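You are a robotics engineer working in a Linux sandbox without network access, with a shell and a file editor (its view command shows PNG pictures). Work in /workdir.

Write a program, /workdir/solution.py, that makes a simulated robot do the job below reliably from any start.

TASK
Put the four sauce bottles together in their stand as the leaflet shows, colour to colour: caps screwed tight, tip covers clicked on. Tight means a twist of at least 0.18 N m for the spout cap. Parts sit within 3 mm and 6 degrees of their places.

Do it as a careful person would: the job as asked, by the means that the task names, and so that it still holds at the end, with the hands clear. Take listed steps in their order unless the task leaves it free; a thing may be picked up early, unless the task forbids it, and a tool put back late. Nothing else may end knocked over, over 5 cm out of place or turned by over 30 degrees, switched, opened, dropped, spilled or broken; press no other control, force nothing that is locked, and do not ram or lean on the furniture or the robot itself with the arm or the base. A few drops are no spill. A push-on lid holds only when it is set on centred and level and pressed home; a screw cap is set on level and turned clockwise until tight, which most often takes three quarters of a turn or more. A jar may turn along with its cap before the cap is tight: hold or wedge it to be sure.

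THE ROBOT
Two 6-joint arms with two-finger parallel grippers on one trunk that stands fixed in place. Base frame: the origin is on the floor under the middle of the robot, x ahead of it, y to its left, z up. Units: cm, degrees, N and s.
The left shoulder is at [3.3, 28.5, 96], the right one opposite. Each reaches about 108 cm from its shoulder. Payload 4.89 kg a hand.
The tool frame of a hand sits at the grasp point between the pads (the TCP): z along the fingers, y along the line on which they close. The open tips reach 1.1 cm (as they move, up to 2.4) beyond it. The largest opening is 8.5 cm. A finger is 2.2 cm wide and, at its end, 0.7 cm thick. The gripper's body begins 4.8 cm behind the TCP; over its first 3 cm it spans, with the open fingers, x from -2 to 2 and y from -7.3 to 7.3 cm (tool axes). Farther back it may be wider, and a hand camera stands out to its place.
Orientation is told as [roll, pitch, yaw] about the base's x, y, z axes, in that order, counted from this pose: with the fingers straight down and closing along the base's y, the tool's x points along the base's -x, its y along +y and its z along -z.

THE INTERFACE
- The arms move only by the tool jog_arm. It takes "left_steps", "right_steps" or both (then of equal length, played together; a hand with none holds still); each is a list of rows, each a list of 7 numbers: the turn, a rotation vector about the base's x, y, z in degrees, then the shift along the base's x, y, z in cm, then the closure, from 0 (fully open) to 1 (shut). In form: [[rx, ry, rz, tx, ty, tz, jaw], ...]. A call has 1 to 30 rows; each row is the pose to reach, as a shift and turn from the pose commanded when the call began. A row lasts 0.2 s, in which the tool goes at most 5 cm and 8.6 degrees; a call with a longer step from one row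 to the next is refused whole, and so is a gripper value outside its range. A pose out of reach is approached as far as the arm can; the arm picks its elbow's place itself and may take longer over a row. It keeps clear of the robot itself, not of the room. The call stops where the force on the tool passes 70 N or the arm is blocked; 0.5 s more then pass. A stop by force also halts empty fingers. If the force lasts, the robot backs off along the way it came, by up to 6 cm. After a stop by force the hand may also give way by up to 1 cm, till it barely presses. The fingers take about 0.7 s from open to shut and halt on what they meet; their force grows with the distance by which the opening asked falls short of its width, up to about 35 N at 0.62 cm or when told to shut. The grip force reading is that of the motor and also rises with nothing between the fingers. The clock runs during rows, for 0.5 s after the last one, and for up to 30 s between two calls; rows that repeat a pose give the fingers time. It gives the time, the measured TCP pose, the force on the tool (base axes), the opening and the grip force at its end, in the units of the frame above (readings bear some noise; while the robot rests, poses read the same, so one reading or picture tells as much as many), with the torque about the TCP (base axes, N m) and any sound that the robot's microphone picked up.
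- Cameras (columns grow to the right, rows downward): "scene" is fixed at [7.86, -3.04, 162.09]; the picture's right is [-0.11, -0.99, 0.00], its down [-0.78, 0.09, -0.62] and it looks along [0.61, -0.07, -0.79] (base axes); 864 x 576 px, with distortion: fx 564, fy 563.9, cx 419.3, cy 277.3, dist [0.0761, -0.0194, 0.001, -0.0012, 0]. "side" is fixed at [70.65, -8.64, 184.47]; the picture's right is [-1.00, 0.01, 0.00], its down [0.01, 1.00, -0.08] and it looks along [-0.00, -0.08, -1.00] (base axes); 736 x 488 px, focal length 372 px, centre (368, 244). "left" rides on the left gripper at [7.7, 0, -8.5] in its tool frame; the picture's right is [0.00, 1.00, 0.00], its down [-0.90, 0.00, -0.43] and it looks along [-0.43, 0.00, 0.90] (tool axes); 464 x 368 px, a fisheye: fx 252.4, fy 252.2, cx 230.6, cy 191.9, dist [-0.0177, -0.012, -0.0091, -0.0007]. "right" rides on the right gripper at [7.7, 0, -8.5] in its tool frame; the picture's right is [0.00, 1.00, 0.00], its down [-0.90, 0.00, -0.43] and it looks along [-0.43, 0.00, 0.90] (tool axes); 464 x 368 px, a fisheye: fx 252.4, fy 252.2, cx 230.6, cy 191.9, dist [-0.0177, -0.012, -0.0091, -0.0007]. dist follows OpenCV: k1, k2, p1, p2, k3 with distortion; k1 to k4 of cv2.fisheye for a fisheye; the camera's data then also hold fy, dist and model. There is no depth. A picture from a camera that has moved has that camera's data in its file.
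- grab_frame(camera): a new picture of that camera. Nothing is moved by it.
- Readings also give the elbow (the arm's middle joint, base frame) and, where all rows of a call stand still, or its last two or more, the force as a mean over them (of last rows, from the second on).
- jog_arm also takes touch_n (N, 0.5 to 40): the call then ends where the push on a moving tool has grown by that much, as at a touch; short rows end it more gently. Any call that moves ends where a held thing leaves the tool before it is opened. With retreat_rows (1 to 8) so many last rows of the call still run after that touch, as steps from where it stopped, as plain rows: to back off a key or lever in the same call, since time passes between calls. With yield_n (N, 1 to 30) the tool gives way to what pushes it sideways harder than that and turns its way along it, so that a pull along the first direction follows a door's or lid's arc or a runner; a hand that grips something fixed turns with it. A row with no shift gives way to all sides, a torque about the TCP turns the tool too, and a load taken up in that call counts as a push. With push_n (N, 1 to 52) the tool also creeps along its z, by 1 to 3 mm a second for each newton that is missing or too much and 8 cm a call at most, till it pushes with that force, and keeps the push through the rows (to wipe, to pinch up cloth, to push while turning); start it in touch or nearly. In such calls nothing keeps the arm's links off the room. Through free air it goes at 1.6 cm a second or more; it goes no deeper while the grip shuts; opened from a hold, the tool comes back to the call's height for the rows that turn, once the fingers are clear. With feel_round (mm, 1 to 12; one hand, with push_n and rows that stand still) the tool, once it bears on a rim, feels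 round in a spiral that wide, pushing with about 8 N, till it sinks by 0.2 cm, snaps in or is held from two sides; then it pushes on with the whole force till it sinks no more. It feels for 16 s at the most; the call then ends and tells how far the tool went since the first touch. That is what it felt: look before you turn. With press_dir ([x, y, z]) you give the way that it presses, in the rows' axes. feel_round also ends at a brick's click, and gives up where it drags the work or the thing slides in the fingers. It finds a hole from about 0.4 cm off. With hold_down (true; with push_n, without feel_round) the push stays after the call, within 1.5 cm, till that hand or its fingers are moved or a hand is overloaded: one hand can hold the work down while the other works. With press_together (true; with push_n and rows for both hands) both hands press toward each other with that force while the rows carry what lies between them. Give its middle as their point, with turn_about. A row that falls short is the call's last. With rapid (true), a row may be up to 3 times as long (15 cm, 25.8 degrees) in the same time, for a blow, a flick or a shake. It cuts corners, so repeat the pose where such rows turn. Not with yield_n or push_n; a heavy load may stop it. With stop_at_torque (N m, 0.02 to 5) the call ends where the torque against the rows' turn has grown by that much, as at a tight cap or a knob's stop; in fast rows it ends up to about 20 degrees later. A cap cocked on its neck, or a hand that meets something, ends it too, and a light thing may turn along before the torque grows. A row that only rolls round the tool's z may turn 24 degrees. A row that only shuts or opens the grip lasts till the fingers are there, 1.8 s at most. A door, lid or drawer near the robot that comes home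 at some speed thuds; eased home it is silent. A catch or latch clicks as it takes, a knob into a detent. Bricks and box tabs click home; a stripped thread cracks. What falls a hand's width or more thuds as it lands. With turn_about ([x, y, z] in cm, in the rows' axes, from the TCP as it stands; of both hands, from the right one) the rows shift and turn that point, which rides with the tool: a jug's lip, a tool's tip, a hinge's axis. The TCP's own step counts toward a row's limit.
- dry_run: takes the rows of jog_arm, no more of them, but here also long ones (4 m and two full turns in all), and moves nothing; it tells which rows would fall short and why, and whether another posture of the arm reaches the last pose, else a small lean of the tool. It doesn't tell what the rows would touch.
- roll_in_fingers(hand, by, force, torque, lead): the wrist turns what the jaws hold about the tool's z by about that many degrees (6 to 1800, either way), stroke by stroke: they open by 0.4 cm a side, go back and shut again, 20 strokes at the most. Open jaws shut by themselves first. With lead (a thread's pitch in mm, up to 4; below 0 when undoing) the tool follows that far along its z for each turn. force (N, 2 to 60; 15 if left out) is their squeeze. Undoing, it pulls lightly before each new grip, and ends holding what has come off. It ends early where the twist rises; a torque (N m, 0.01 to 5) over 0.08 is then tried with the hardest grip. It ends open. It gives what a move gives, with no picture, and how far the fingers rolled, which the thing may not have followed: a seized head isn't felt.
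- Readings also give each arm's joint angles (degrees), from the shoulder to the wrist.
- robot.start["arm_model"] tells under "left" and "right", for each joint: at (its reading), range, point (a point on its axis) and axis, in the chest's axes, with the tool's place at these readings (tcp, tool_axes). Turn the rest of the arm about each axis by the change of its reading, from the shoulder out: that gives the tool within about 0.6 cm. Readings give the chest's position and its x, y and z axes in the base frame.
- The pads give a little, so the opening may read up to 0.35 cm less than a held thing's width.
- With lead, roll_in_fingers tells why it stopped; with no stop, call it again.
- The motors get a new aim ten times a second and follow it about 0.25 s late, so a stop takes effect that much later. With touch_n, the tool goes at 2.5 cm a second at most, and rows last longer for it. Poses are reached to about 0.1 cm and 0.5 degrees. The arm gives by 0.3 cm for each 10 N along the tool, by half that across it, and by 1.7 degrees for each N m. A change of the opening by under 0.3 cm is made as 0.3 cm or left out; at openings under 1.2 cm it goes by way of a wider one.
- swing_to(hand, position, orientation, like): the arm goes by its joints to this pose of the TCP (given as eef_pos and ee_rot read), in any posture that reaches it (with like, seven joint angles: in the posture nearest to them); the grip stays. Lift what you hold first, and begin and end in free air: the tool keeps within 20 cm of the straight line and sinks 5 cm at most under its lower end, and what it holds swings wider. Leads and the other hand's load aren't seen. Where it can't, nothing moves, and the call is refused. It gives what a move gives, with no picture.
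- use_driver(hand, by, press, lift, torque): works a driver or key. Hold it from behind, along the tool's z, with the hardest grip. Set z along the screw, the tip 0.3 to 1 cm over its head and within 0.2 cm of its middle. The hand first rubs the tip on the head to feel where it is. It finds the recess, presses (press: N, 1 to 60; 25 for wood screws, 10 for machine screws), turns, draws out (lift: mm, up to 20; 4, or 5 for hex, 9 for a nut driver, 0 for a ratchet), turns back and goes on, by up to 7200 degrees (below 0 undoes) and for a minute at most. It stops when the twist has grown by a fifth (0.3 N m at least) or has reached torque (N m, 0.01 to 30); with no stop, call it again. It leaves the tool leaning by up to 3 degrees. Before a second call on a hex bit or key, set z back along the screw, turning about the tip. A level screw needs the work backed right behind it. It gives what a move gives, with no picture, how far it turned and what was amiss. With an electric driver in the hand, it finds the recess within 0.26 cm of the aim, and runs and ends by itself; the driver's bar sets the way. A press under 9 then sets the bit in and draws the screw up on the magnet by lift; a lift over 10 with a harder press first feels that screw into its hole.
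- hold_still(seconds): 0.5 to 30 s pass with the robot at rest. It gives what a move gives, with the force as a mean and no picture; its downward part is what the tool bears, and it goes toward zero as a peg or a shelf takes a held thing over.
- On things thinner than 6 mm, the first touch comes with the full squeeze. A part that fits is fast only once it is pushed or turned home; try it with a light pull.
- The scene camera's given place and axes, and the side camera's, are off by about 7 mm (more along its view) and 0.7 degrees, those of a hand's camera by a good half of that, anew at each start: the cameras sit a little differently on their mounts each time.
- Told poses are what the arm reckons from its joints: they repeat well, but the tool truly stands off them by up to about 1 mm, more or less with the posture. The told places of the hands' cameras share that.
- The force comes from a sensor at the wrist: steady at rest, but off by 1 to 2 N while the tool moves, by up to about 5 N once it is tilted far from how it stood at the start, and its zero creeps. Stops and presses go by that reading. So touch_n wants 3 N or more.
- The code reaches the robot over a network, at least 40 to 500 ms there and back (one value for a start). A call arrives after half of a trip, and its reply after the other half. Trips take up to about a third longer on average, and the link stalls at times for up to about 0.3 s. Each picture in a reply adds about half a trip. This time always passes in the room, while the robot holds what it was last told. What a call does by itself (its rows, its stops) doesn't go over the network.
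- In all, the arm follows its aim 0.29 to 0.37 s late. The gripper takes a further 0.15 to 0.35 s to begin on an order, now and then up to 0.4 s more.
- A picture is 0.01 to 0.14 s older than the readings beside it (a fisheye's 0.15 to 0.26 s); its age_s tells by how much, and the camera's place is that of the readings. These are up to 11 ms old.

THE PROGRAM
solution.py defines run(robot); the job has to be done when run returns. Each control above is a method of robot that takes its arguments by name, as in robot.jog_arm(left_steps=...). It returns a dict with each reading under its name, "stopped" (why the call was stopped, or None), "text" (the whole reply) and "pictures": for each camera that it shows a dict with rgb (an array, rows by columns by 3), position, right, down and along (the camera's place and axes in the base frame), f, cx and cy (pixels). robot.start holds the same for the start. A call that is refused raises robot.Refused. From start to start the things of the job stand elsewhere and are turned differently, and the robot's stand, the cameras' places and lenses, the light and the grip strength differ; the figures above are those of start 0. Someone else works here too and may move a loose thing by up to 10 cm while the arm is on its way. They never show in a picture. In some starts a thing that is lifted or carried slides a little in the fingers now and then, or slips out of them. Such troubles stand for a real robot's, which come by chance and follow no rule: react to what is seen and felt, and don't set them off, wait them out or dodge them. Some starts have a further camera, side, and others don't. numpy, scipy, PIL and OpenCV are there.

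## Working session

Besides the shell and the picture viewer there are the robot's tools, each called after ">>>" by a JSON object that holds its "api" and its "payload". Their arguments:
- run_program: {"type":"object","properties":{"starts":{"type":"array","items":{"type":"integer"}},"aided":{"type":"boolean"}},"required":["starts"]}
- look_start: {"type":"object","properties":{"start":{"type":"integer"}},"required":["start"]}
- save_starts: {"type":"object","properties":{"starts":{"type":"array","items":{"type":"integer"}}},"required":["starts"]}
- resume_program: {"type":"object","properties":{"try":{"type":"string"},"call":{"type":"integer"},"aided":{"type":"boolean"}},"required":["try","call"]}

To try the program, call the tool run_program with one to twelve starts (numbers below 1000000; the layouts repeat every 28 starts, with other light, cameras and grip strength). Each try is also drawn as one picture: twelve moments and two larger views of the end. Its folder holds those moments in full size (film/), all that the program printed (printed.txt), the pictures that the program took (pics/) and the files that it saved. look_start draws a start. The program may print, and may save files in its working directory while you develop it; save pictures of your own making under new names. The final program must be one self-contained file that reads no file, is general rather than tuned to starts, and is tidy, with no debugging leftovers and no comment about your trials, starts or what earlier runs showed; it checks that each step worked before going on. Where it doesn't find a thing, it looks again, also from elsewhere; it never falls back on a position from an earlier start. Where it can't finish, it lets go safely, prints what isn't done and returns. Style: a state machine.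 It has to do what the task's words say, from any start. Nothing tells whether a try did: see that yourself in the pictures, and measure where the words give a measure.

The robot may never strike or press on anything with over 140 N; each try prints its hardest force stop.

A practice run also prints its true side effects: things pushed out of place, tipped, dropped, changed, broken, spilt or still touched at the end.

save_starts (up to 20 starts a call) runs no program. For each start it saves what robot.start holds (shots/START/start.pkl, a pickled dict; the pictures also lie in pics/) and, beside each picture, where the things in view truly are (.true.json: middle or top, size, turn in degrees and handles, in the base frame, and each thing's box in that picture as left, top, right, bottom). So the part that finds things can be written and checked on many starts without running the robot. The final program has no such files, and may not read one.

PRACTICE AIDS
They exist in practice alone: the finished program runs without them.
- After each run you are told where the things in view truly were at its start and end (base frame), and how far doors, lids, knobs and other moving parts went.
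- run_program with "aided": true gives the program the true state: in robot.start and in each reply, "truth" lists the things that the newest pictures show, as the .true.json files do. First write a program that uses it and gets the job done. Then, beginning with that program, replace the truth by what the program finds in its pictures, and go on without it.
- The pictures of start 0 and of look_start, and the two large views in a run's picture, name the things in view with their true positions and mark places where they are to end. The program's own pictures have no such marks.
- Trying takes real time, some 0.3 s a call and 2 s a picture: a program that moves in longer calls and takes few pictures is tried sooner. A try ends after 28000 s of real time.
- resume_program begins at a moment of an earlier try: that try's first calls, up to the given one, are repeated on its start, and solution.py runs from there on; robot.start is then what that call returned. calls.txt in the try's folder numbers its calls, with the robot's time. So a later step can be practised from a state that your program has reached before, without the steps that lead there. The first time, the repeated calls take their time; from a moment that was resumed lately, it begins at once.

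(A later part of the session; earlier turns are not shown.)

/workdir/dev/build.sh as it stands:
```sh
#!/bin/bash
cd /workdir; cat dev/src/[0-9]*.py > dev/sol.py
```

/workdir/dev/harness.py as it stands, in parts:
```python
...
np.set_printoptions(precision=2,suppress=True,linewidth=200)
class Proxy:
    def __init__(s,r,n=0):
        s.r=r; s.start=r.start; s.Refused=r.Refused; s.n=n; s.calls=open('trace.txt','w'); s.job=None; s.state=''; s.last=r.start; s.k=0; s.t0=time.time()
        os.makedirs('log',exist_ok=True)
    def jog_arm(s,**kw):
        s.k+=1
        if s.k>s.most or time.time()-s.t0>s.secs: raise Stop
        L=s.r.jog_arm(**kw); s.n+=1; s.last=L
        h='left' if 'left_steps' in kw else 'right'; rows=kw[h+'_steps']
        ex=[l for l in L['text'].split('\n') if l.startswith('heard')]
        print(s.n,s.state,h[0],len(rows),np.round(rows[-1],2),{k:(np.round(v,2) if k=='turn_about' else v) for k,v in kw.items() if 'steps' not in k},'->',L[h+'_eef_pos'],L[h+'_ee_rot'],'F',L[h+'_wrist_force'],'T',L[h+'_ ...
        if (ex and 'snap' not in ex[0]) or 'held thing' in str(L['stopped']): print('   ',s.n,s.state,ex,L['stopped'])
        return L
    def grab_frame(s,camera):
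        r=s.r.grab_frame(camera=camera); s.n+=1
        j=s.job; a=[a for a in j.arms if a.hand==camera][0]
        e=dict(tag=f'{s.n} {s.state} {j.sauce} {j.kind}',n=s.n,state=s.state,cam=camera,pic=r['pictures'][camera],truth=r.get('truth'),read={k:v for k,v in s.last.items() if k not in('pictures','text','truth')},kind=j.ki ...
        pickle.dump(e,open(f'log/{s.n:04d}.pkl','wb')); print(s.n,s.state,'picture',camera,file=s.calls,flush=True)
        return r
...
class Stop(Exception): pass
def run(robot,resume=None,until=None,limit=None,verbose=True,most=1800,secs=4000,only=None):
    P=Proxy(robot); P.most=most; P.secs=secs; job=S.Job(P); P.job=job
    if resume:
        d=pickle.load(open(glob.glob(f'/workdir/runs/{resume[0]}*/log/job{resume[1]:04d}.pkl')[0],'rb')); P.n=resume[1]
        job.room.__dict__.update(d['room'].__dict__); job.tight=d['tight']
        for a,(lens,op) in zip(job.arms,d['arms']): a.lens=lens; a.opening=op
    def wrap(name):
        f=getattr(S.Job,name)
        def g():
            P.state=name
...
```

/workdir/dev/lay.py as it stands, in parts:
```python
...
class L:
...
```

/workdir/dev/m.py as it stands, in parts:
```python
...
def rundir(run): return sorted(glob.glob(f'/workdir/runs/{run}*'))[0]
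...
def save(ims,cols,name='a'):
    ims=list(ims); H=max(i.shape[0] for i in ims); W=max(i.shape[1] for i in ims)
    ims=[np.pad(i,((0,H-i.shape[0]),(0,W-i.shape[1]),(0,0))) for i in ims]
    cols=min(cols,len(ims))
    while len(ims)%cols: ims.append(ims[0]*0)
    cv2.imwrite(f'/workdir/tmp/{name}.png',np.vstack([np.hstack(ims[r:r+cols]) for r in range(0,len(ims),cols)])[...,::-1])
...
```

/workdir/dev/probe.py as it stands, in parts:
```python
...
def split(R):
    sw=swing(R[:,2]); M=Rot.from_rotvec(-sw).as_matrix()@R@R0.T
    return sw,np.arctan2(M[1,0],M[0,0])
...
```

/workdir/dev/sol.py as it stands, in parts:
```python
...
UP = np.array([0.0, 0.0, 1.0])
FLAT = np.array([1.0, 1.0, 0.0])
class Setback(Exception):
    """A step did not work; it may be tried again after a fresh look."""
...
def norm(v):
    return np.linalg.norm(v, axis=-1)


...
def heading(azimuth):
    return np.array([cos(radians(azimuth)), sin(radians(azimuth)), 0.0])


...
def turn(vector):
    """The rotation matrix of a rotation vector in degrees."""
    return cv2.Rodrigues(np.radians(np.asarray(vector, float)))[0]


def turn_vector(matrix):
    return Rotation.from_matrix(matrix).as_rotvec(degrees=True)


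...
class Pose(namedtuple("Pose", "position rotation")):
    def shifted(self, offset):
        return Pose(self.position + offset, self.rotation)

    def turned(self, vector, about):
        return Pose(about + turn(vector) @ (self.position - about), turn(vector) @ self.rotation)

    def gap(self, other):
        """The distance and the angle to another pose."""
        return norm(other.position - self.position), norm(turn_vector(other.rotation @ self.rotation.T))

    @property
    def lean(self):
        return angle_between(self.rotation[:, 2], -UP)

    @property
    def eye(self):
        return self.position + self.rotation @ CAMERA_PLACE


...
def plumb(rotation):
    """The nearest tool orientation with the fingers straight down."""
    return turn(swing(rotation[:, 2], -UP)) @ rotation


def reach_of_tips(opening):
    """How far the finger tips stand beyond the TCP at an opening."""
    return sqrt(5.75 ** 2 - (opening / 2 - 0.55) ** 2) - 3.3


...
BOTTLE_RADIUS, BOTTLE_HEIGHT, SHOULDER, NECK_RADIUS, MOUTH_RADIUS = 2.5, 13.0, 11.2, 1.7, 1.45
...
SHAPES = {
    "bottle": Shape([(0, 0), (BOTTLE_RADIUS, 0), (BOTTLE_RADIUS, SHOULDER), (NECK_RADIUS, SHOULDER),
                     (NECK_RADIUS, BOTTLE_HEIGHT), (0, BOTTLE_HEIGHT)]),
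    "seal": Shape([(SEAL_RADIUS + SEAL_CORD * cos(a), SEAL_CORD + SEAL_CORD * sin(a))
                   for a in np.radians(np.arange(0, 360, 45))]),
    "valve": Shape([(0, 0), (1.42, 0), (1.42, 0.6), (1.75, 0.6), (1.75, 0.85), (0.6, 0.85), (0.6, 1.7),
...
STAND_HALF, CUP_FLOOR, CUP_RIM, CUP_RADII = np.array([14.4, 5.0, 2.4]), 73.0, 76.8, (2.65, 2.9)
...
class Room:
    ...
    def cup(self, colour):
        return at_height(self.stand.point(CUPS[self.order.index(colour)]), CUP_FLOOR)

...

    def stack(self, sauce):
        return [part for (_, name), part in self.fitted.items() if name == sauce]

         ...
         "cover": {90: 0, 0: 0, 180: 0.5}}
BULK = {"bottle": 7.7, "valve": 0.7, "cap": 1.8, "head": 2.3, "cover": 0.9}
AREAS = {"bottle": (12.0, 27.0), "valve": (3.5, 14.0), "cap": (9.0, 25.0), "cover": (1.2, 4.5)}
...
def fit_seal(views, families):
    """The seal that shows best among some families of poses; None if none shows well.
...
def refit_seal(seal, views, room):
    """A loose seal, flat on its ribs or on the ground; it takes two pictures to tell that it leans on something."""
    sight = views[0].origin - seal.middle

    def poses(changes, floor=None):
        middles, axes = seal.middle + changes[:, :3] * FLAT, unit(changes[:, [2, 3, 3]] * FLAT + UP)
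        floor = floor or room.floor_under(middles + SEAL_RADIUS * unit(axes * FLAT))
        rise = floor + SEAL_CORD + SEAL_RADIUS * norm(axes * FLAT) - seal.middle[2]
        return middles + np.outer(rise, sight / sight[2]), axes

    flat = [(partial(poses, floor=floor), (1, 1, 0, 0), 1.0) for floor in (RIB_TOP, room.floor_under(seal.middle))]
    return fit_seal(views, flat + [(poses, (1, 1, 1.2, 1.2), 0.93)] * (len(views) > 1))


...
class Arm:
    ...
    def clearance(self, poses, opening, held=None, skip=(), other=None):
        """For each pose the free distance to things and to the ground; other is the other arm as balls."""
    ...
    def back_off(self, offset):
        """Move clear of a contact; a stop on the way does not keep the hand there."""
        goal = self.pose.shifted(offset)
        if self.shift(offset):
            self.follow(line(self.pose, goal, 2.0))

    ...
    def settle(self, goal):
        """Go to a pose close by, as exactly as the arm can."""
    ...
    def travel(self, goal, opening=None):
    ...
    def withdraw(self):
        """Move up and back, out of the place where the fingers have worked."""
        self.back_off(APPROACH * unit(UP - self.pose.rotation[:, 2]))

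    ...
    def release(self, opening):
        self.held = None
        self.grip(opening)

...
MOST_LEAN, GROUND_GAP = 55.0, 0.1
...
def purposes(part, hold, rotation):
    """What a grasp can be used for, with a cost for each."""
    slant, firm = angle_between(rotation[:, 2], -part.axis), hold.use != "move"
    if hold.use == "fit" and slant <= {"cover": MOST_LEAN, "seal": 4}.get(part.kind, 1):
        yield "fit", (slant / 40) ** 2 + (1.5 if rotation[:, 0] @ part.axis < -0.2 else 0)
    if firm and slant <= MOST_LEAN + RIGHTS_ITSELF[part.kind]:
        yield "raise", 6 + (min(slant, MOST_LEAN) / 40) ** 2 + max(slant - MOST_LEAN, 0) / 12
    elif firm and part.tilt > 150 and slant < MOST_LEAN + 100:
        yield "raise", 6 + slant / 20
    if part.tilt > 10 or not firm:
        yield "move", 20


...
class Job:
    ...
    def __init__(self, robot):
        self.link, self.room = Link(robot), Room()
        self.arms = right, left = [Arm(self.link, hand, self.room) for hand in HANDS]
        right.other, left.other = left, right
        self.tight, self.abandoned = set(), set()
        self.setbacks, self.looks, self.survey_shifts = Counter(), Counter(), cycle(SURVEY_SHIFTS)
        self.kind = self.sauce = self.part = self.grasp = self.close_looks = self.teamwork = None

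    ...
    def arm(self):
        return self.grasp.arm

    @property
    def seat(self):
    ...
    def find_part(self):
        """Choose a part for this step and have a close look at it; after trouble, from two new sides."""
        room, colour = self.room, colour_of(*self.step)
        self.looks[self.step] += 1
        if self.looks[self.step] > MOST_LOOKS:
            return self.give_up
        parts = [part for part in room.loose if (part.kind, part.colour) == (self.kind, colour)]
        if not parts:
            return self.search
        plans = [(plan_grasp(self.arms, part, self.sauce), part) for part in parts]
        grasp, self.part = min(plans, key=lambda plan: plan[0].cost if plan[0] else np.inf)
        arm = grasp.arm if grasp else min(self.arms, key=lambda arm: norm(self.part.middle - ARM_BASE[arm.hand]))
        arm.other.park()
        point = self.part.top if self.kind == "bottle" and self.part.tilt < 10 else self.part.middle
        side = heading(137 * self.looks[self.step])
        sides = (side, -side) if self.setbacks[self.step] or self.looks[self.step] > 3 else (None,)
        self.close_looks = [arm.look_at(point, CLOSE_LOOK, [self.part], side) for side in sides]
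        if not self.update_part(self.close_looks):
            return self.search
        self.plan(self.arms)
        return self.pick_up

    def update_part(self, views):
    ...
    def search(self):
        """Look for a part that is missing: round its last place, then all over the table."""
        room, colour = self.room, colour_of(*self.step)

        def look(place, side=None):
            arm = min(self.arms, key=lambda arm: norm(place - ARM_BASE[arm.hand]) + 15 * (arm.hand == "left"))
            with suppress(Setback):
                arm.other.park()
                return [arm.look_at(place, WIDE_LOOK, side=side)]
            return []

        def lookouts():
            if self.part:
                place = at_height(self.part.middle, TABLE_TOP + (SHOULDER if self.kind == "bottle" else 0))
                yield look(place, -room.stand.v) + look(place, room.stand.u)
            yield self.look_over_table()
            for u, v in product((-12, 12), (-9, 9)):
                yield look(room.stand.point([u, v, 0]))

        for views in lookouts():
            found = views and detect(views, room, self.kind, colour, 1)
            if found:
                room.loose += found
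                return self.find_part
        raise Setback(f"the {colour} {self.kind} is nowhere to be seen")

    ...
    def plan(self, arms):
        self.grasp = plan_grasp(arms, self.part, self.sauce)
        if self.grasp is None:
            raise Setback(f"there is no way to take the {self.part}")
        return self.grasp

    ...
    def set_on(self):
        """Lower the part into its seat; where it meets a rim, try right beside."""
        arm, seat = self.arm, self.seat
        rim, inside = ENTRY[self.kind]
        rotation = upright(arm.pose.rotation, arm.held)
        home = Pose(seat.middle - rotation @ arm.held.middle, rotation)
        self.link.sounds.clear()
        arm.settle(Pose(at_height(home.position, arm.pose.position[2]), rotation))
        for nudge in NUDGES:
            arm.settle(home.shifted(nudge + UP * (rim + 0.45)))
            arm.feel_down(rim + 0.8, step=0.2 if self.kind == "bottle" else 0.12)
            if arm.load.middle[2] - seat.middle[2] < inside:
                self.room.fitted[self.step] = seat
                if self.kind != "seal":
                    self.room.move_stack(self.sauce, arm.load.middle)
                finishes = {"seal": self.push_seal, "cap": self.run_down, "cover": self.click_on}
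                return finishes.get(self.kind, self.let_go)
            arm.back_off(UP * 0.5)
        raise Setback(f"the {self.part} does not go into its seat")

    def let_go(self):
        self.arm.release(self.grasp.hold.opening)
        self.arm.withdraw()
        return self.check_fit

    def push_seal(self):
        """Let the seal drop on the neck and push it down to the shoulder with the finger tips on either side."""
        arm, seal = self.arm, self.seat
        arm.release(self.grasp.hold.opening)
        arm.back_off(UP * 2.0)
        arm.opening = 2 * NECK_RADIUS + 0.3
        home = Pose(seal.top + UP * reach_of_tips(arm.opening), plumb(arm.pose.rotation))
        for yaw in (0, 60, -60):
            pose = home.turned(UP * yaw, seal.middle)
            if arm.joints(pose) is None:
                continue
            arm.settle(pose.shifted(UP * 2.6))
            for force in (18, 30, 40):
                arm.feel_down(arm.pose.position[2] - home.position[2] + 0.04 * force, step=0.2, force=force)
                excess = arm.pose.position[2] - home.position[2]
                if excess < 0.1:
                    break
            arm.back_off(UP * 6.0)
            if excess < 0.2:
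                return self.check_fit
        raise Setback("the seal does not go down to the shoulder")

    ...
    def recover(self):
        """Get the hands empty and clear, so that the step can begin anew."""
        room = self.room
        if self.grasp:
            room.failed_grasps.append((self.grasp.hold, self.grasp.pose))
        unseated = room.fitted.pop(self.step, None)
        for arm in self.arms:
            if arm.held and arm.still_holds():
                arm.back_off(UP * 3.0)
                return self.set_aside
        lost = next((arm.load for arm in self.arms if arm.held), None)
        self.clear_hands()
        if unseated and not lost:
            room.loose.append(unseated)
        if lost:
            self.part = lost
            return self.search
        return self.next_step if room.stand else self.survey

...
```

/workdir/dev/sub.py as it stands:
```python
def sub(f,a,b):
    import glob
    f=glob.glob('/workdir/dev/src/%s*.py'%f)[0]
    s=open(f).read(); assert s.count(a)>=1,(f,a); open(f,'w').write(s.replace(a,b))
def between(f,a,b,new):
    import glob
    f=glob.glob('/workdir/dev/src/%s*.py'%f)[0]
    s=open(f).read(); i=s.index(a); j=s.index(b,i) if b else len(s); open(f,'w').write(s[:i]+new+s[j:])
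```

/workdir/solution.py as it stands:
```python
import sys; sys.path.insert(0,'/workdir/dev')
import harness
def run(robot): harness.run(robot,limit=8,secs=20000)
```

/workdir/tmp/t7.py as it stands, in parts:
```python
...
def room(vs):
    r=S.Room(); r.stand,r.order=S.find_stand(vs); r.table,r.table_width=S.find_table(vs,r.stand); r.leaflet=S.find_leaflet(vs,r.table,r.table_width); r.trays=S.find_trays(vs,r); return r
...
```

```bash
cd /workdir/dev; cat > /tmp/e7.py <<'E'
from sub import *
sub('7_','''        yield "raise", 6 + (min(slant, MOST_LEAN) / 40) ** 2 + max(slant - MOST_LEAN, 0) / 12
''','''        lever = abs(hold.height - BULK[part.kind])
        yield "raise", 6 + lever + (min(slant, MOST_LEAN) / 40) ** 2 + max(slant - MOST_LEAN, 0) / 12
''')
sub('5_','''    flat = [(partial(poses''','''    if seal.lowest > CUP_RIM:
        return fit_seal(views, [(partial(poses, floor=CUP_FLOOR + height), (1, 1, slope, slope), 1.0)
                                for height, slope in ((SHOULDER, 0.6), (BOTTLE_HEIGHT, 0))])
    flat = [(partial(poses''')
sub('5_','"""A loose seal, flat on its ribs or on the ground; it takes two pictures to tell that it leans on something."""','"""A loose seal on a bottle, on its ribs or on the ground; it takes two pictures to tell that it leans."""')
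sub('2_','''    def stack(self, sauce):''','''    def over_cup(self, part, sauce, within=1.5):
        return norm((part.middle - self.cup(sauce)) * FLAT) < within

    def stack(self, sauce):''')
sub('8_','''        if not parts:
            return self.search
''','''        parts = ([part for part in parts if room.over_cup(part, self.sauce)]
                 or [part for part in parts if part.lowest < CUP_RIM])
        if not parts:
            return self.search
''')
sub('8_','''        self.plan(self.arms)
        return self.pick_up
''','''        if self.kind == "seal" and room.over_cup(self.part, self.sauce):
            room.loose.remove(self.part)
            self.arm, room.fitted[self.step] = arm, self.seat
            return self.push_seal
        self.plan(self.arms)
        return self.pick_up
''')
sub('8_','''    @property
    def arm(self):
        return self.grasp.arm

''','')
sub('8_','self.part = self.grasp = self.close_looks = self.teamwork = None','self.part = self.arm = self.grasp = self.close_looks = self.teamwork = None')
sub('8_','''        return self.grasp

    def pick_up''','''        self.arm = self.grasp.arm
        return self.grasp

    def pick_up''')
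sub('8_','CLOSE_LOOK, [self.part], side) for side in sides]','CLOSE_LOOK, skip, side) for side in sides]')
sub('8_','''        side = heading(137 * self.looks[self.step])
''','''        skip = [self.part] + room.stack(self.sauce) * room.over_cup(self.part, self.sauce)
        side = heading(137 * self.looks[self.step])
''')
sub('2_','return norm((part.middle - self.cup(sauce)) * FLAT) < within','return bool(norm((part.middle - self.cup(sauce)) * FLAT) < within)')
sub('8_','''        raise Setback(f"the {colour} {self.kind} is nowhere to be seen")''','''        self.looks[self.step] += 4
        raise Setback(f"the {colour} {self.kind} is nowhere to be seen")''')
sub('8_','''finishes = {"seal": self.push_seal, "cap": self.run_down, "cover": self.click_on}
                return finishes.get(self.kind, self.let_go)''','''return {"cap": self.run_down, "cover": self.click_on}.get(self.kind, self.let_go)''')
between('8_','    def let_go(self):','            for force in (18, 30, 40)','''    def let_go(self):
        self.arm.release(self.grasp.hold.opening)
        if self.kind == "seal":
            self.arm.back_off(UP * 2.0)
            return self.push_seal
        self.arm.withdraw()
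        return self.check_fit

    def push_seal(self):
        """Push the seal down the neck to the shoulder, with the finger tips on either side."""
        arm, seal = self.arm, self.seat
        arm.opening = 2 * NECK_RADIUS + 0.3
        home = Pose(seal.top + UP * reach_of_tips(arm.opening), plumb(arm.pose.rotation))
        for yaw in (0, 60, -60):
            pose = home.turned(UP * yaw, seal.middle)
            above = pose.shifted(UP * 2.6)
            if arm.clearance([pose, above], arm.opening, skip=self.room.stack(self.sauce)).min() < 0:
                continue
            if np.greater(arm.pose.gap(above), (4, 25)).any():
                arm.travel(above.shifted(UP))
            arm.settle(above)
''')
sub('8_','''        if unseated and not lost:
            room.loose.append(unseated)
        if lost:
''','''        if unseated or lost and room.over_cup(lost, self.sauce, 6.0):
            room.loose.append(self.seat)
        elif lost:
''')
E
./py /tmp/e7.py; python - <<'E'
s=open('/workdir/dev/harness.py').read()
s=s.replace("class Proxy:","""import copyreg, cv2
copyreg.pickle(S.Shape,lambda x:(eval,("__import__('sol').SHAPES[%r]"%min(S.SHAPES,key=lambda k:abs(S.SHAPES[k].height-x.height)),)))
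class Proxy:""")
s=s.replace("pic=r['pictures'][camera],","pic=dict(r['pictures'][camera],rgb=cv2.imencode('.png',r['pictures'][camera]['rgb'])[1].ravel()),")
s=s.replace("(a.lens.mount,a.lens.white)","(a.lens.mount,a.lens.white,a.lens.offset)")
s=s.replace("        L=s.r.jog_arm(**kw); s.n+=1","        kw=s.inject(kw)\n        L=s.r.jog_arm(**kw); s.n+=1")
s=s.replace("    def grab_frame(","""    def inject(s,kw):
        "test of the recoveries: let go of the load on the way"
        j=s.job; h='left' if 'left_steps' in kw else 'right'; rows=kw[h+'_steps']; a=[a for a in j.arms if a.hand==h][0]
        first=s.before=='pick_up'; s.before=s.state
        if not(first and a.held and s.state in('bring','set_aside') and len(rows)>=8 and len(kw)==1 and s.drop.get(j.kind,0)>0 and j.setbacks[j.step]<1): return kw
        s.drop[j.kind]-=1; n=int(s.rng.integers(2,min(len(rows)-2,9))); c=max(0,1-(a.width+0.9)/8.53); out=rows[:n]
        if j.kind=='bottle':
            out=rows[:min(n,3)]; w=S.heading(s.rng.random()*360)
            out+=[list(map(float,S.turn_vector(S.turn(w*7*k)@S.turn(out[-1][:3]))))+out[-1][3:] for k in range(1,6)]; out+=[out[-1][:6]+[c]]*5
        else: out+=[r[:6]+[c] for r in rows[n:n+2]]; out+=[out[-1]]*3
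        out+=[out[-1][:6]+[1.0]]*5; print('    injected drop',s.n+1,j.kind)
        return {h+'_steps':out}
    def grab_frame(""")
s=s.replace("only=None):","only=None,drop={}):").replace("P.most=most;","P.drop=dict(drop); P.before=''; P.rng=np.random.default_rng(int(abs(robot.start['right_eef_pos'][0])*100)); P.most=most;")
s=s.replace("or 'held thing' in str(L['stopped']): print('   ',s.n,s.state,ex,L['stopped'])","or 'held thing' in str(L['stopped']) and s.state not in('push_seal','let_go'): print('   ',s.n,s.state,ex,str(L['stopped'])[:60])")
open('/workdir/dev/harness.py','w').write(s)
E
./build.sh; python -m pyflakes sol.py 2>/dev/null; awk 'length>120' sol.py; cp sol.py ../solution.py; (./py lay.py 28 29 30 31 > /tmp/o1 2>&1 & ./py lay.py 39 40 41 43 >/tmp/o2 2>&1; wait); cut -c1-200 /tmp/o1 /tmp/o2
```

```text
28 truth 16 missing [] trays 2 []
Traceback (most recent call last):
  File "/workdir/dev/lay.py", line 65, in <module>
    if '-n' not in sys.argv: plan(s,r)
                             ~~~~^^^^^
  File "/workdir/dev/lay.py", line 48, in plan
    t=time.time(); g=S.plan_grasp(arms,p,sauce)
                     ~~~~~~~~~~~~^^^^^^^^^^^^^^
  File "/workdir/dev/sol.py", line 1727, in plan_grasp
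    for (purpose, extra), arm, side in product(purposes(part, hold, rotation), arms, sides):
                                       ~~~~~~~^^^^^^^^^^^^^^^^^^^^^^^^^^^^^^^^^^^^^^^^^^^^^
  File "/workdir/dev/sol.py", line 1706, in purposes
    lever = abs(hold.height - BULK[part.kind])
                              ~~~~^^^^^^^^^^^
KeyError: 'seal'
39 truth 16 missing [] trays 2 ['spout cap [80.8, -38.2, 74.1] tilt 102: d=0.2 tilt 92']
Traceback (most recent call last):
  File "/workdir/dev/lay.py", line 65, in <module>
    if '-n' not in sys.argv: plan(s,r)
                             ~~~~^^^^^
  File "/workdir/dev/lay.py", line 48, in plan
    t=time.time(); g=S.plan_grasp(arms,p,sauce)
                     ~~~~~~~~~~~~^^^^^^^^^^^^^^
  File "/workdir/dev/sol.py", line 1727, in plan_grasp
    for (purpose, extra), arm, side in product(purposes(part, hold, rotation), arms, sides):
                                       ~~~~~~~^^^^^^^^^^^^^^^^^^^^^^^^^^^^^^^^^^^^^^^^^^^^^
  File "/workdir/dev/sol.py", line 1706, in purposes
    lever = abs(hold.height - BULK[part.kind])
                              ~~~~^^^^^^^^^^^
KeyError: 'seal'
```

```bash
cd /workdir/dev; ./py - <<'E'
from sub import *
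sub('5_','BULK = {"bottle": 7.7, ','BULK = {"bottle": 7.7, "seal": 0.25, ')
E
./build.sh; cp sol.py ../solution.py; (./py lay.py 28 29 30 31 > /tmp/o1 2>&1 & ./py lay.py 39 40 41 43 >/tmp/o2 2>&1; wait); cut -c1-200 /tmp/o1 /tmp/o2
```

```text
28 truth 16 missing [] trays 2 []
     
29 truth 16 missing [] trays 2 ['spout cap [88.6, 14.4, 73.7] tilt 121: d=1.6 tilt 90']
     ycover 87/90: rmove4(0,c29) rfit0(45,c4) | rcover 77/90: rmove1(8,c23) rfit0(45,c4)
30 truth 16 missing [] trays 2 []
     
31 truth 16 missing [] trays 2 ['drip valve [77.3, -40.4, 73.3] tilt 17: d=0.4 tilt 0', 'neck seal [43.7, 1.8, 73.6] tilt 0: d=0.9 tilt 0']
     ycap 106/90: rmove2(37,c29) rraise0(38,c10) rfit0(0,c1) | rcover 99/90: rmove1(23,c24) rfit0(45,c4)
39 truth 16 missing [] trays 2 ['spout cap [80.8, -38.2, 74.1] tilt 102: d=0.2 tilt 92']
     bcover 88/90: rmove1(23,c24) rfit0(45,c4)
40 truth 16 missing [] trays 2 []
     
41 truth 16 missing [] trays 2 []
     bcover 83/90: rmove4(0,c29) rfit0(45,c4) | gcover 103/90: rmove2(45,c27) rfit0(45,c4)
43 truth 16 missing [] trays 2 []
     gcover 105/90: rmove1(45,c25) rfit0(45,c4)
```

>>> {"api": "run_program", "payload": {"starts": [67,68]}}

```text
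start 67: the program ran to its end; ended at 1704 s after 815 calls; force stops 0; side effects: none; picture: runs/043_start67/film.png
truly, at the start (base frame, cm): bottle stand middle [68.7, -3.7, 74.4], turned -41.0 degrees; chocolate bottle middle [50.4, 21.3, 79.1], turned -45.0 degrees; neck seal middle [41.6, 19.5, 73.6], turned -45.0 degrees; drip valve middle [70.8, -20.0, 73.0], turned -89.0 degrees; caramel bottle middle [68.8, 16.5, 78.5], turned -58.0 degrees; neck seal middle [47.9, 13.1, 73.6], turned -45.0 degrees; drip valve middle [90.0, -24.0, 73.6], turned -45.0 degrees; berry bottle middle [56.9, 16.2, 79.1], turned -45.0 degrees; neck seal middle [40.2, 11.7, 73.6], turned -45.0 degrees; drip valve middle [98.4, -41.0, 73.0], turned -1.0 degrees; mint bottle middle [58.0, 24.3, 79.1], turned -45.0 degrees; neck seal middle [47.2, 5.4, 73.6], turned -45.0 degrees; drip valve middle [102.4, -34.8, 73.0], turned -42.0 degrees; spout cap middle [98.9, -15.2, 75.3], turned -45.0 degrees; tip cover middle [93.3, -48.7, 72.7], turned -61.0 degrees; spout cap middle [80.8, -38.2, 74.1], turned -73.0 degrees
truly, at the end (base frame, cm): bottle stand middle [68.7, -3.7, 74.4], turned -41.0 degrees; chocolate bottle middle [61.2, 3.9, 79.5], turned 179.0 degrees; neck seal middle [61.1, 3.9, 84.4], turned 91.0 degrees; drip valve middle [66.6, -0.7, 86.3], turned -177.0 degrees; caramel bottle middle [66.6, -0.7, 79.5], turned -179.0 degrees; neck seal middle [72.0, -5.5, 84.4], turned 46.0 degrees; drip valve middle [61.1, 4.0, 86.3], turned -133.0 degrees; berry bottle middle [72.0, -5.5, 79.5], turned 151.0 degrees; neck seal middle [66.6, -0.8, 84.4], turned 89.0 degrees; drip valve middle [72.0, -5.5, 86.3], turned -118.0 degrees; mint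 bottle middle [77.4, -10.0, 79.5], turned -159.0 degrees; neck seal middle [77.4, -10.0, 84.4], turned -69.0 degrees; drip valve middle [77.4, -10.0, 86.3], turned -111.0 degrees; spout cap middle [61.2, 3.9, 87.4], turned 147.0 degrees; tip cover middle [61.1, 3.9, 90.2], turned -119.0 degrees; spout cap middle [66.6, -0.7, 87.4], turned 115.0 degrees
Setback in pick_up: the brown cap has moved.
The brown cap is tight at 0.39 N m.
The yellow cap is tight at 0.34 N m.
The red cap is tight at 0.36 N m.
The green cap is tight at 0.40 N m.
Setback in click_on: the cover has not clicked on.
All four bottles are put together.

start 68: the program ran to its end; ended at 1782 s after 822 calls; force stops 0; side effects: none; picture: runs/043_start68/film.png
truly, at the start (base frame, cm): bottle stand middle [72.8, -7.2, 74.4], turned -45.0 degrees; chocolate bottle middle [54.0, 17.7, 79.1], turned -45.0 degrees; neck seal middle [45.1, 16.0, 73.6], turned -45.0 degrees; drip valve middle [65.3, -14.5, 73.0], turned -40.0 degrees; caramel bottle middle [66.0, 37.1, 78.5], turned 159.0 degrees; neck seal middle [51.5, 9.6, 73.6], turned -45.0 degrees; drip valve middle [93.5, -27.5, 73.6], turned -45.0 degrees; berry bottle middle [58.4, -11.4, 78.5], turned -46.0 degrees; neck seal middle [43.7, 8.2, 73.6], turned -45.0 degrees; drip valve middle [73.4, -34.1, 73.0], turned -103.0 degrees; mint bottle middle [63.0, 12.8, 79.1], turned -116.0 degrees; neck seal middle [50.8, 1.8, 73.6], turned -45.0 degrees; drip valve middle [85.5, -4.2, 73.0], turned -8.0 degrees; spout cap middle [102.4, -18.7, 75.3], turned -45.0 degrees; tip cover middle [87.3, -38.1, 73.3], turned -82.0 degrees; spout cap middle [109.5, -33.9, 73.7], turned 135.0 degrees
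truly, at the end (base frame, cm): bottle stand middle [72.8, -7.2, 74.4], turned -45.0 degrees; chocolate bottle middle [65.8, 0.9, 79.5], turned -151.0 degrees; neck seal middle [65.9, 0.9, 84.4], turned 102.0 degrees; drip valve middle [71.0, -4.1, 86.3], turned -141.0 degrees; caramel bottle middle [71.0, -4.1, 79.5], turned 88.0 degrees; neck seal middle [75.8, -9.1, 84.4], turned -77.0 degrees; drip valve middle [65.8, 0.9, 86.3], turned -119.0 degrees; berry bottle middle [75.8, -9.0, 79.5], turned -152.0 degrees; neck seal middle [71.0, -4.1, 84.4], turned -71.0 degrees; drip valve middle [75.9, -9.0, 86.3], turned -110.0 degrees; mint bottle middle [80.9, -14.1, 79.5], turned 117.0 degrees; neck seal middle [80.9, -14.2, 84.4], turned -98.0 degrees; drip valve middle [80.9, -14.1, 86.3], turned -104.0 degrees; spout cap middle [65.8, 0.9, 87.4], turned 137.0 degrees; tip cover middle [65.8, 0.9, 90.2], turned -153.0 degrees; spout cap middle [71.0, -4.1, 87.4], turned 163.0 degrees
Setback in bring: the blue valve is not seen between the fingers.
Setback in bring: the blue valve is not seen between the fingers.
The brown cap is tight at 0.35 N m.
The yellow cap is tight at 0.37 N m.
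The red cap is tight at 0.42 N m.
The green cap is tight at 0.34 N m.
Setback in click_on: the cover has not clicked on.
All four bottles are put together.
```

```bash
cd /workdir; ls runs/043_start68 runs/043_start68/film; ls runs/043_start68/pics | head -8; ls runs/043_start68/pics | wc -l; sed -n '1,3p' runs/043_start68/calls.txt | cut -c1-250; cmp solution.py dev/sol.py
```

```text
runs/043_start68:
calls.txt
film
film.png
pics
printed.txt
solution.py

runs/043_start68/film:
00_0s.png
01_67s.png
02_109s.png
03_185s.png
04_292s.png
05_410s.png
06_640s.png
07_836s.png
08_1034s.png
09_1277s.png
10_1493s.png
11_1782s.png
000_left.json
000_left.png
000_right.json
000_right.png
000_scene.json
000_scene.png
000_side.json
000_side.png
280
1 2.4 s jog_arm
2 4.5 s jog_arm
3 8.1 s jog_arm
```

View /workdir/runs/043_start68/film.png

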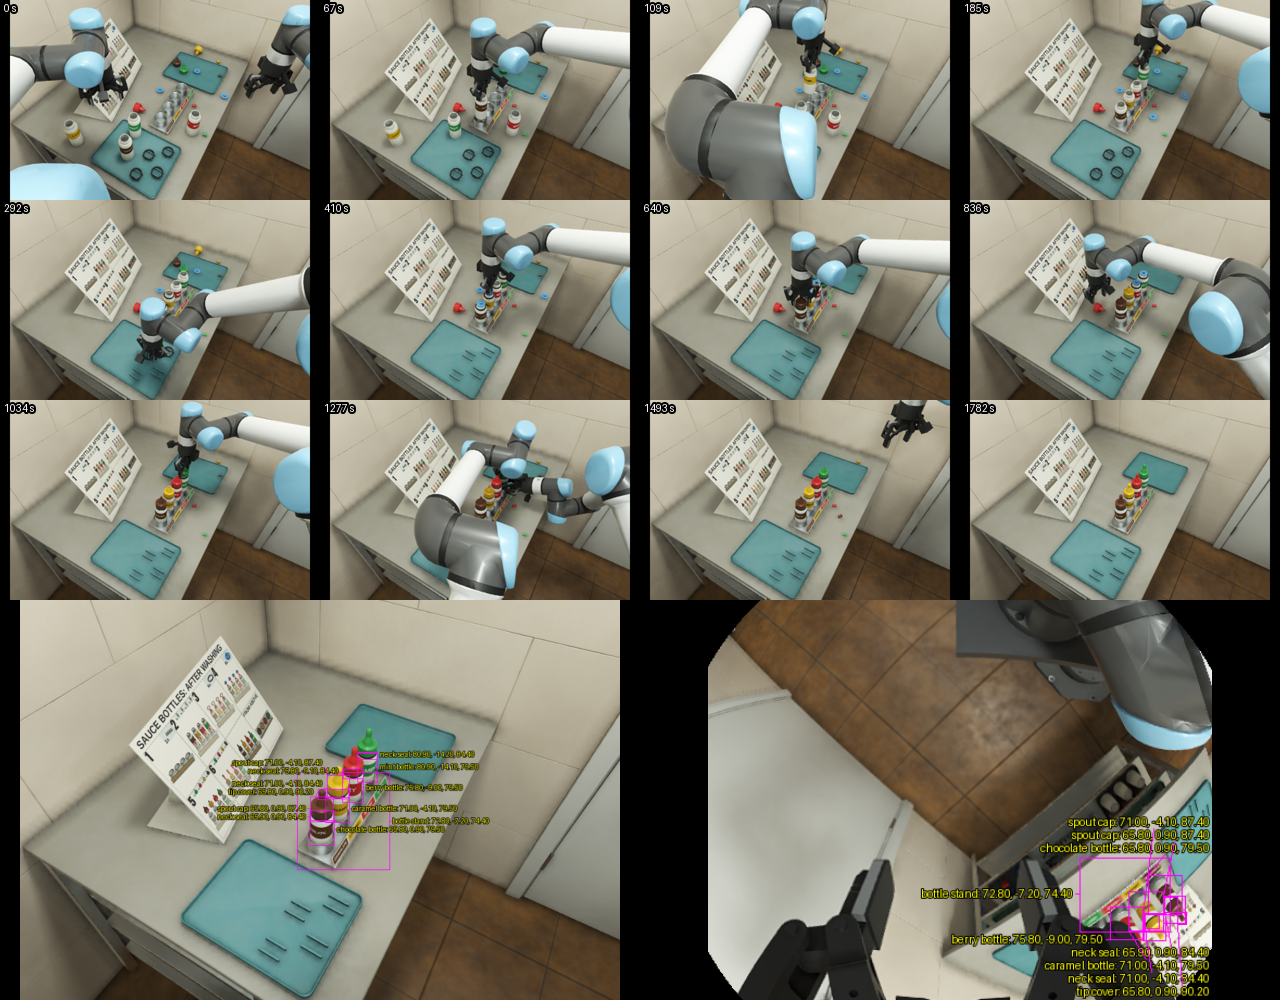

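```bash
cd /workdir/dev; cat > pics.py <<'E'
"pics.py run lo hi [scale cols]: contact sheet of a pure run's pictures"
from m import *
run=sys.argv[1]; lo,hi=int(sys.argv[2]),int(sys.argv[3]); sc=float(sys.argv[4]) if len(sys.argv)>4 else .7; cols=int(sys.argv[5]) if len(sys.argv)>5 else 10
ims=[]
for f in sorted(glob.glob(rundir(run)+'/pics/*.png')):
    n=int(os.path.basename(f).split('_')[0])
    if lo<=n<=hi:
        im=cv2.resize(cv2.imread(f)[60:280,130:330,::-1],None,fx=sc,fy=sc,interpolation=cv2.INTER_AREA if sc<1 else cv2.INTER_CUBIC); cv2.putText(im,str(n),(3,12),0,.45,(255,0,255),1); ims.append(im)
save(ims,cols); print(len(ims))
E
ls ../runs/043_start68/pics | tail -2; ./py pics.py 043_start68 97 140
```

```text
883_right.json
883_right.png
8
```

View /workdir/tmp/a.png

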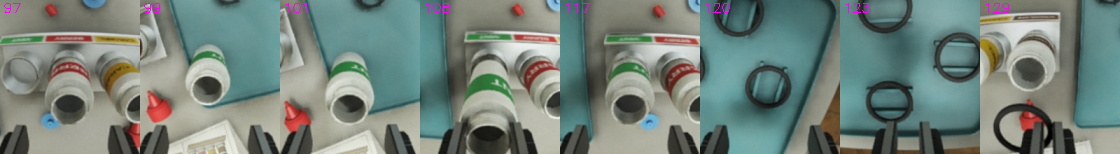

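```bash
cd /workdir/dev; sed -i 's/\[60:280,130:330,::-1\]/[80:300,130:330,::-1]/' pics.py; ./py pics.py 043_start68 205 320 0.7 11; cp ../tmp/a.png ../tmp/b.png; ./py pics.py 043_start68 715 883 0.7 11; ./py -c "
import cv2,numpy as np
cv2.imwrite('../tmp/a.png',np.vstack([cv2.imread('../tmp/b.png'),cv2.imread('../tmp/a.png')]))"
```

```text
24
32
```

View /workdir/tmp/a.png

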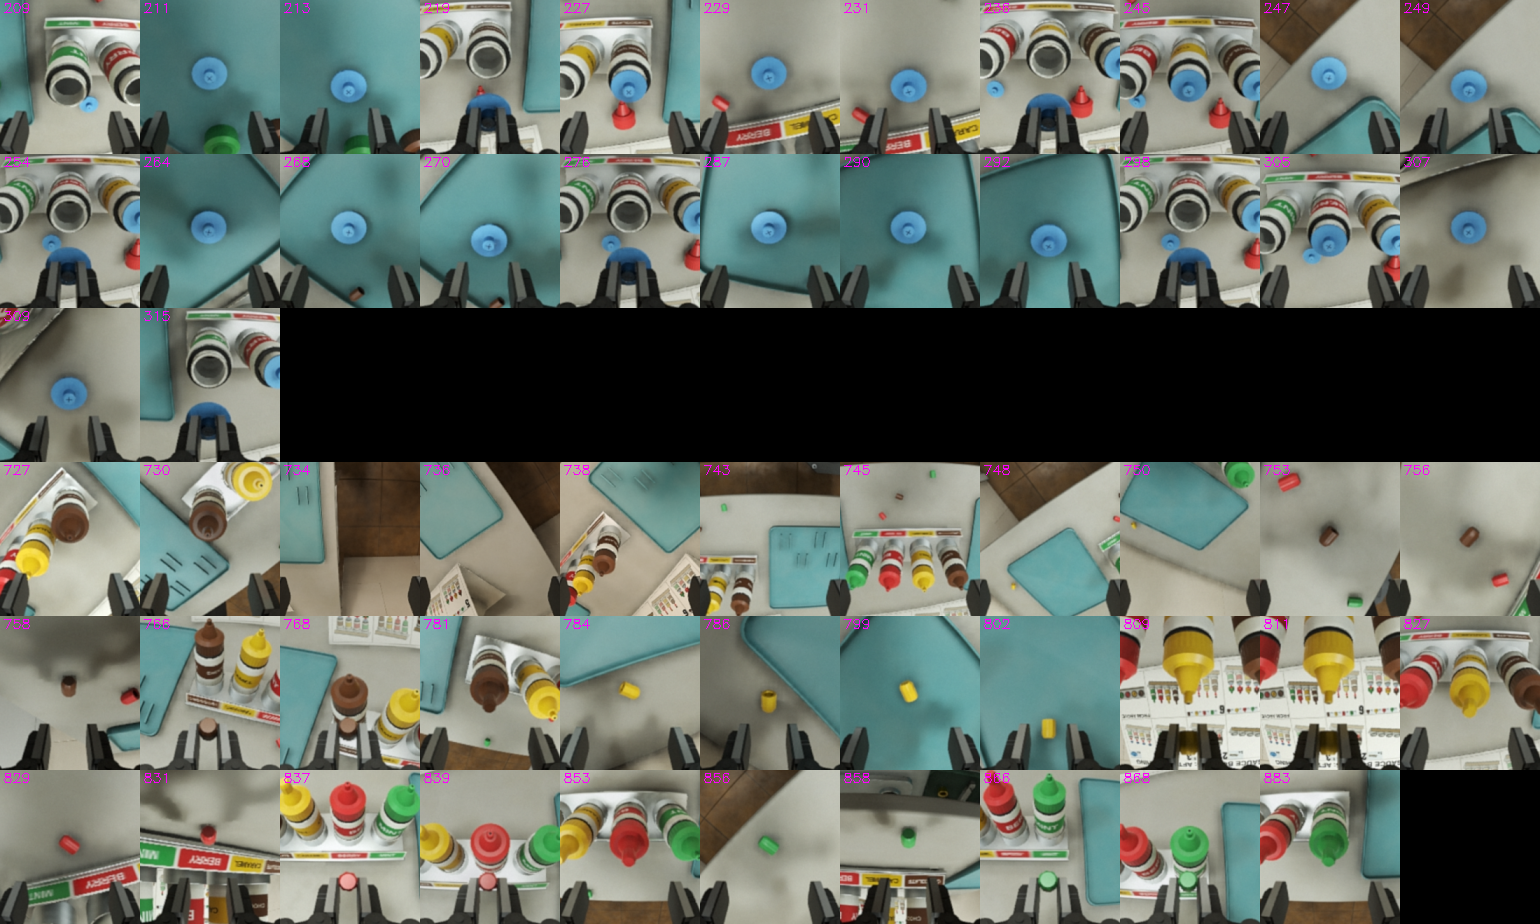

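```bash
cd /workdir/dev; ./py pics.py 043_start68 680 726 1.0 8; cp ../tmp/a.png ../tmp/b.png; ./py pics.py 043_start67 660 900 0.5 16; ./py -c "
import cv2,numpy as np
a,b=cv2.imread('../tmp/b.png'),cv2.imread('../tmp/a.png'); W=max(a.shape[1],b.shape[1])
cv2.imwrite('../tmp/a.png',np.vstack([np.pad(x,((0,0),(0,W-x.shape[1]),(0,0))) for x in(a,b)]))"; awk '$1>=640 && $1<=680' ../runs/043_start68/calls.txt | tr '\n' ';' | sed 's/ s jog_arm//g'
```

```text
7
40
640 1392.4;641 1392.5 s grab_frame;642 1397.1;643 1397.2 s grab_frame;644 1400.4;645 1401.6;646 1403.4;647 1404.9;648 1409.8;649 1412.1;650 1412.2 s grab_frame;651 1414.8;652 1414.8 s grab_frame;653 1417.4;654 1417.5 s grab_frame;655 1419.5;656 1420.7;657 1423.8;658 1426.1;659 1427.8;660 1429.5;661 1434.2;662 1435.3;663 1438.9;664 1440.5;665 1442.3;666 1443.8;667 1449.2;668 1449.3 s grab_frame;669 1454.2;670 1456.5;671 1456.6 s grab_frame;672 1462.3;673 1465.9;674 1469.5;675 1469.6 s grab_frame;676 1471.8;677 1471.9 s grab_frame;678 1474.7;679 1474.8 s grab_frame;680 1479.7;
```

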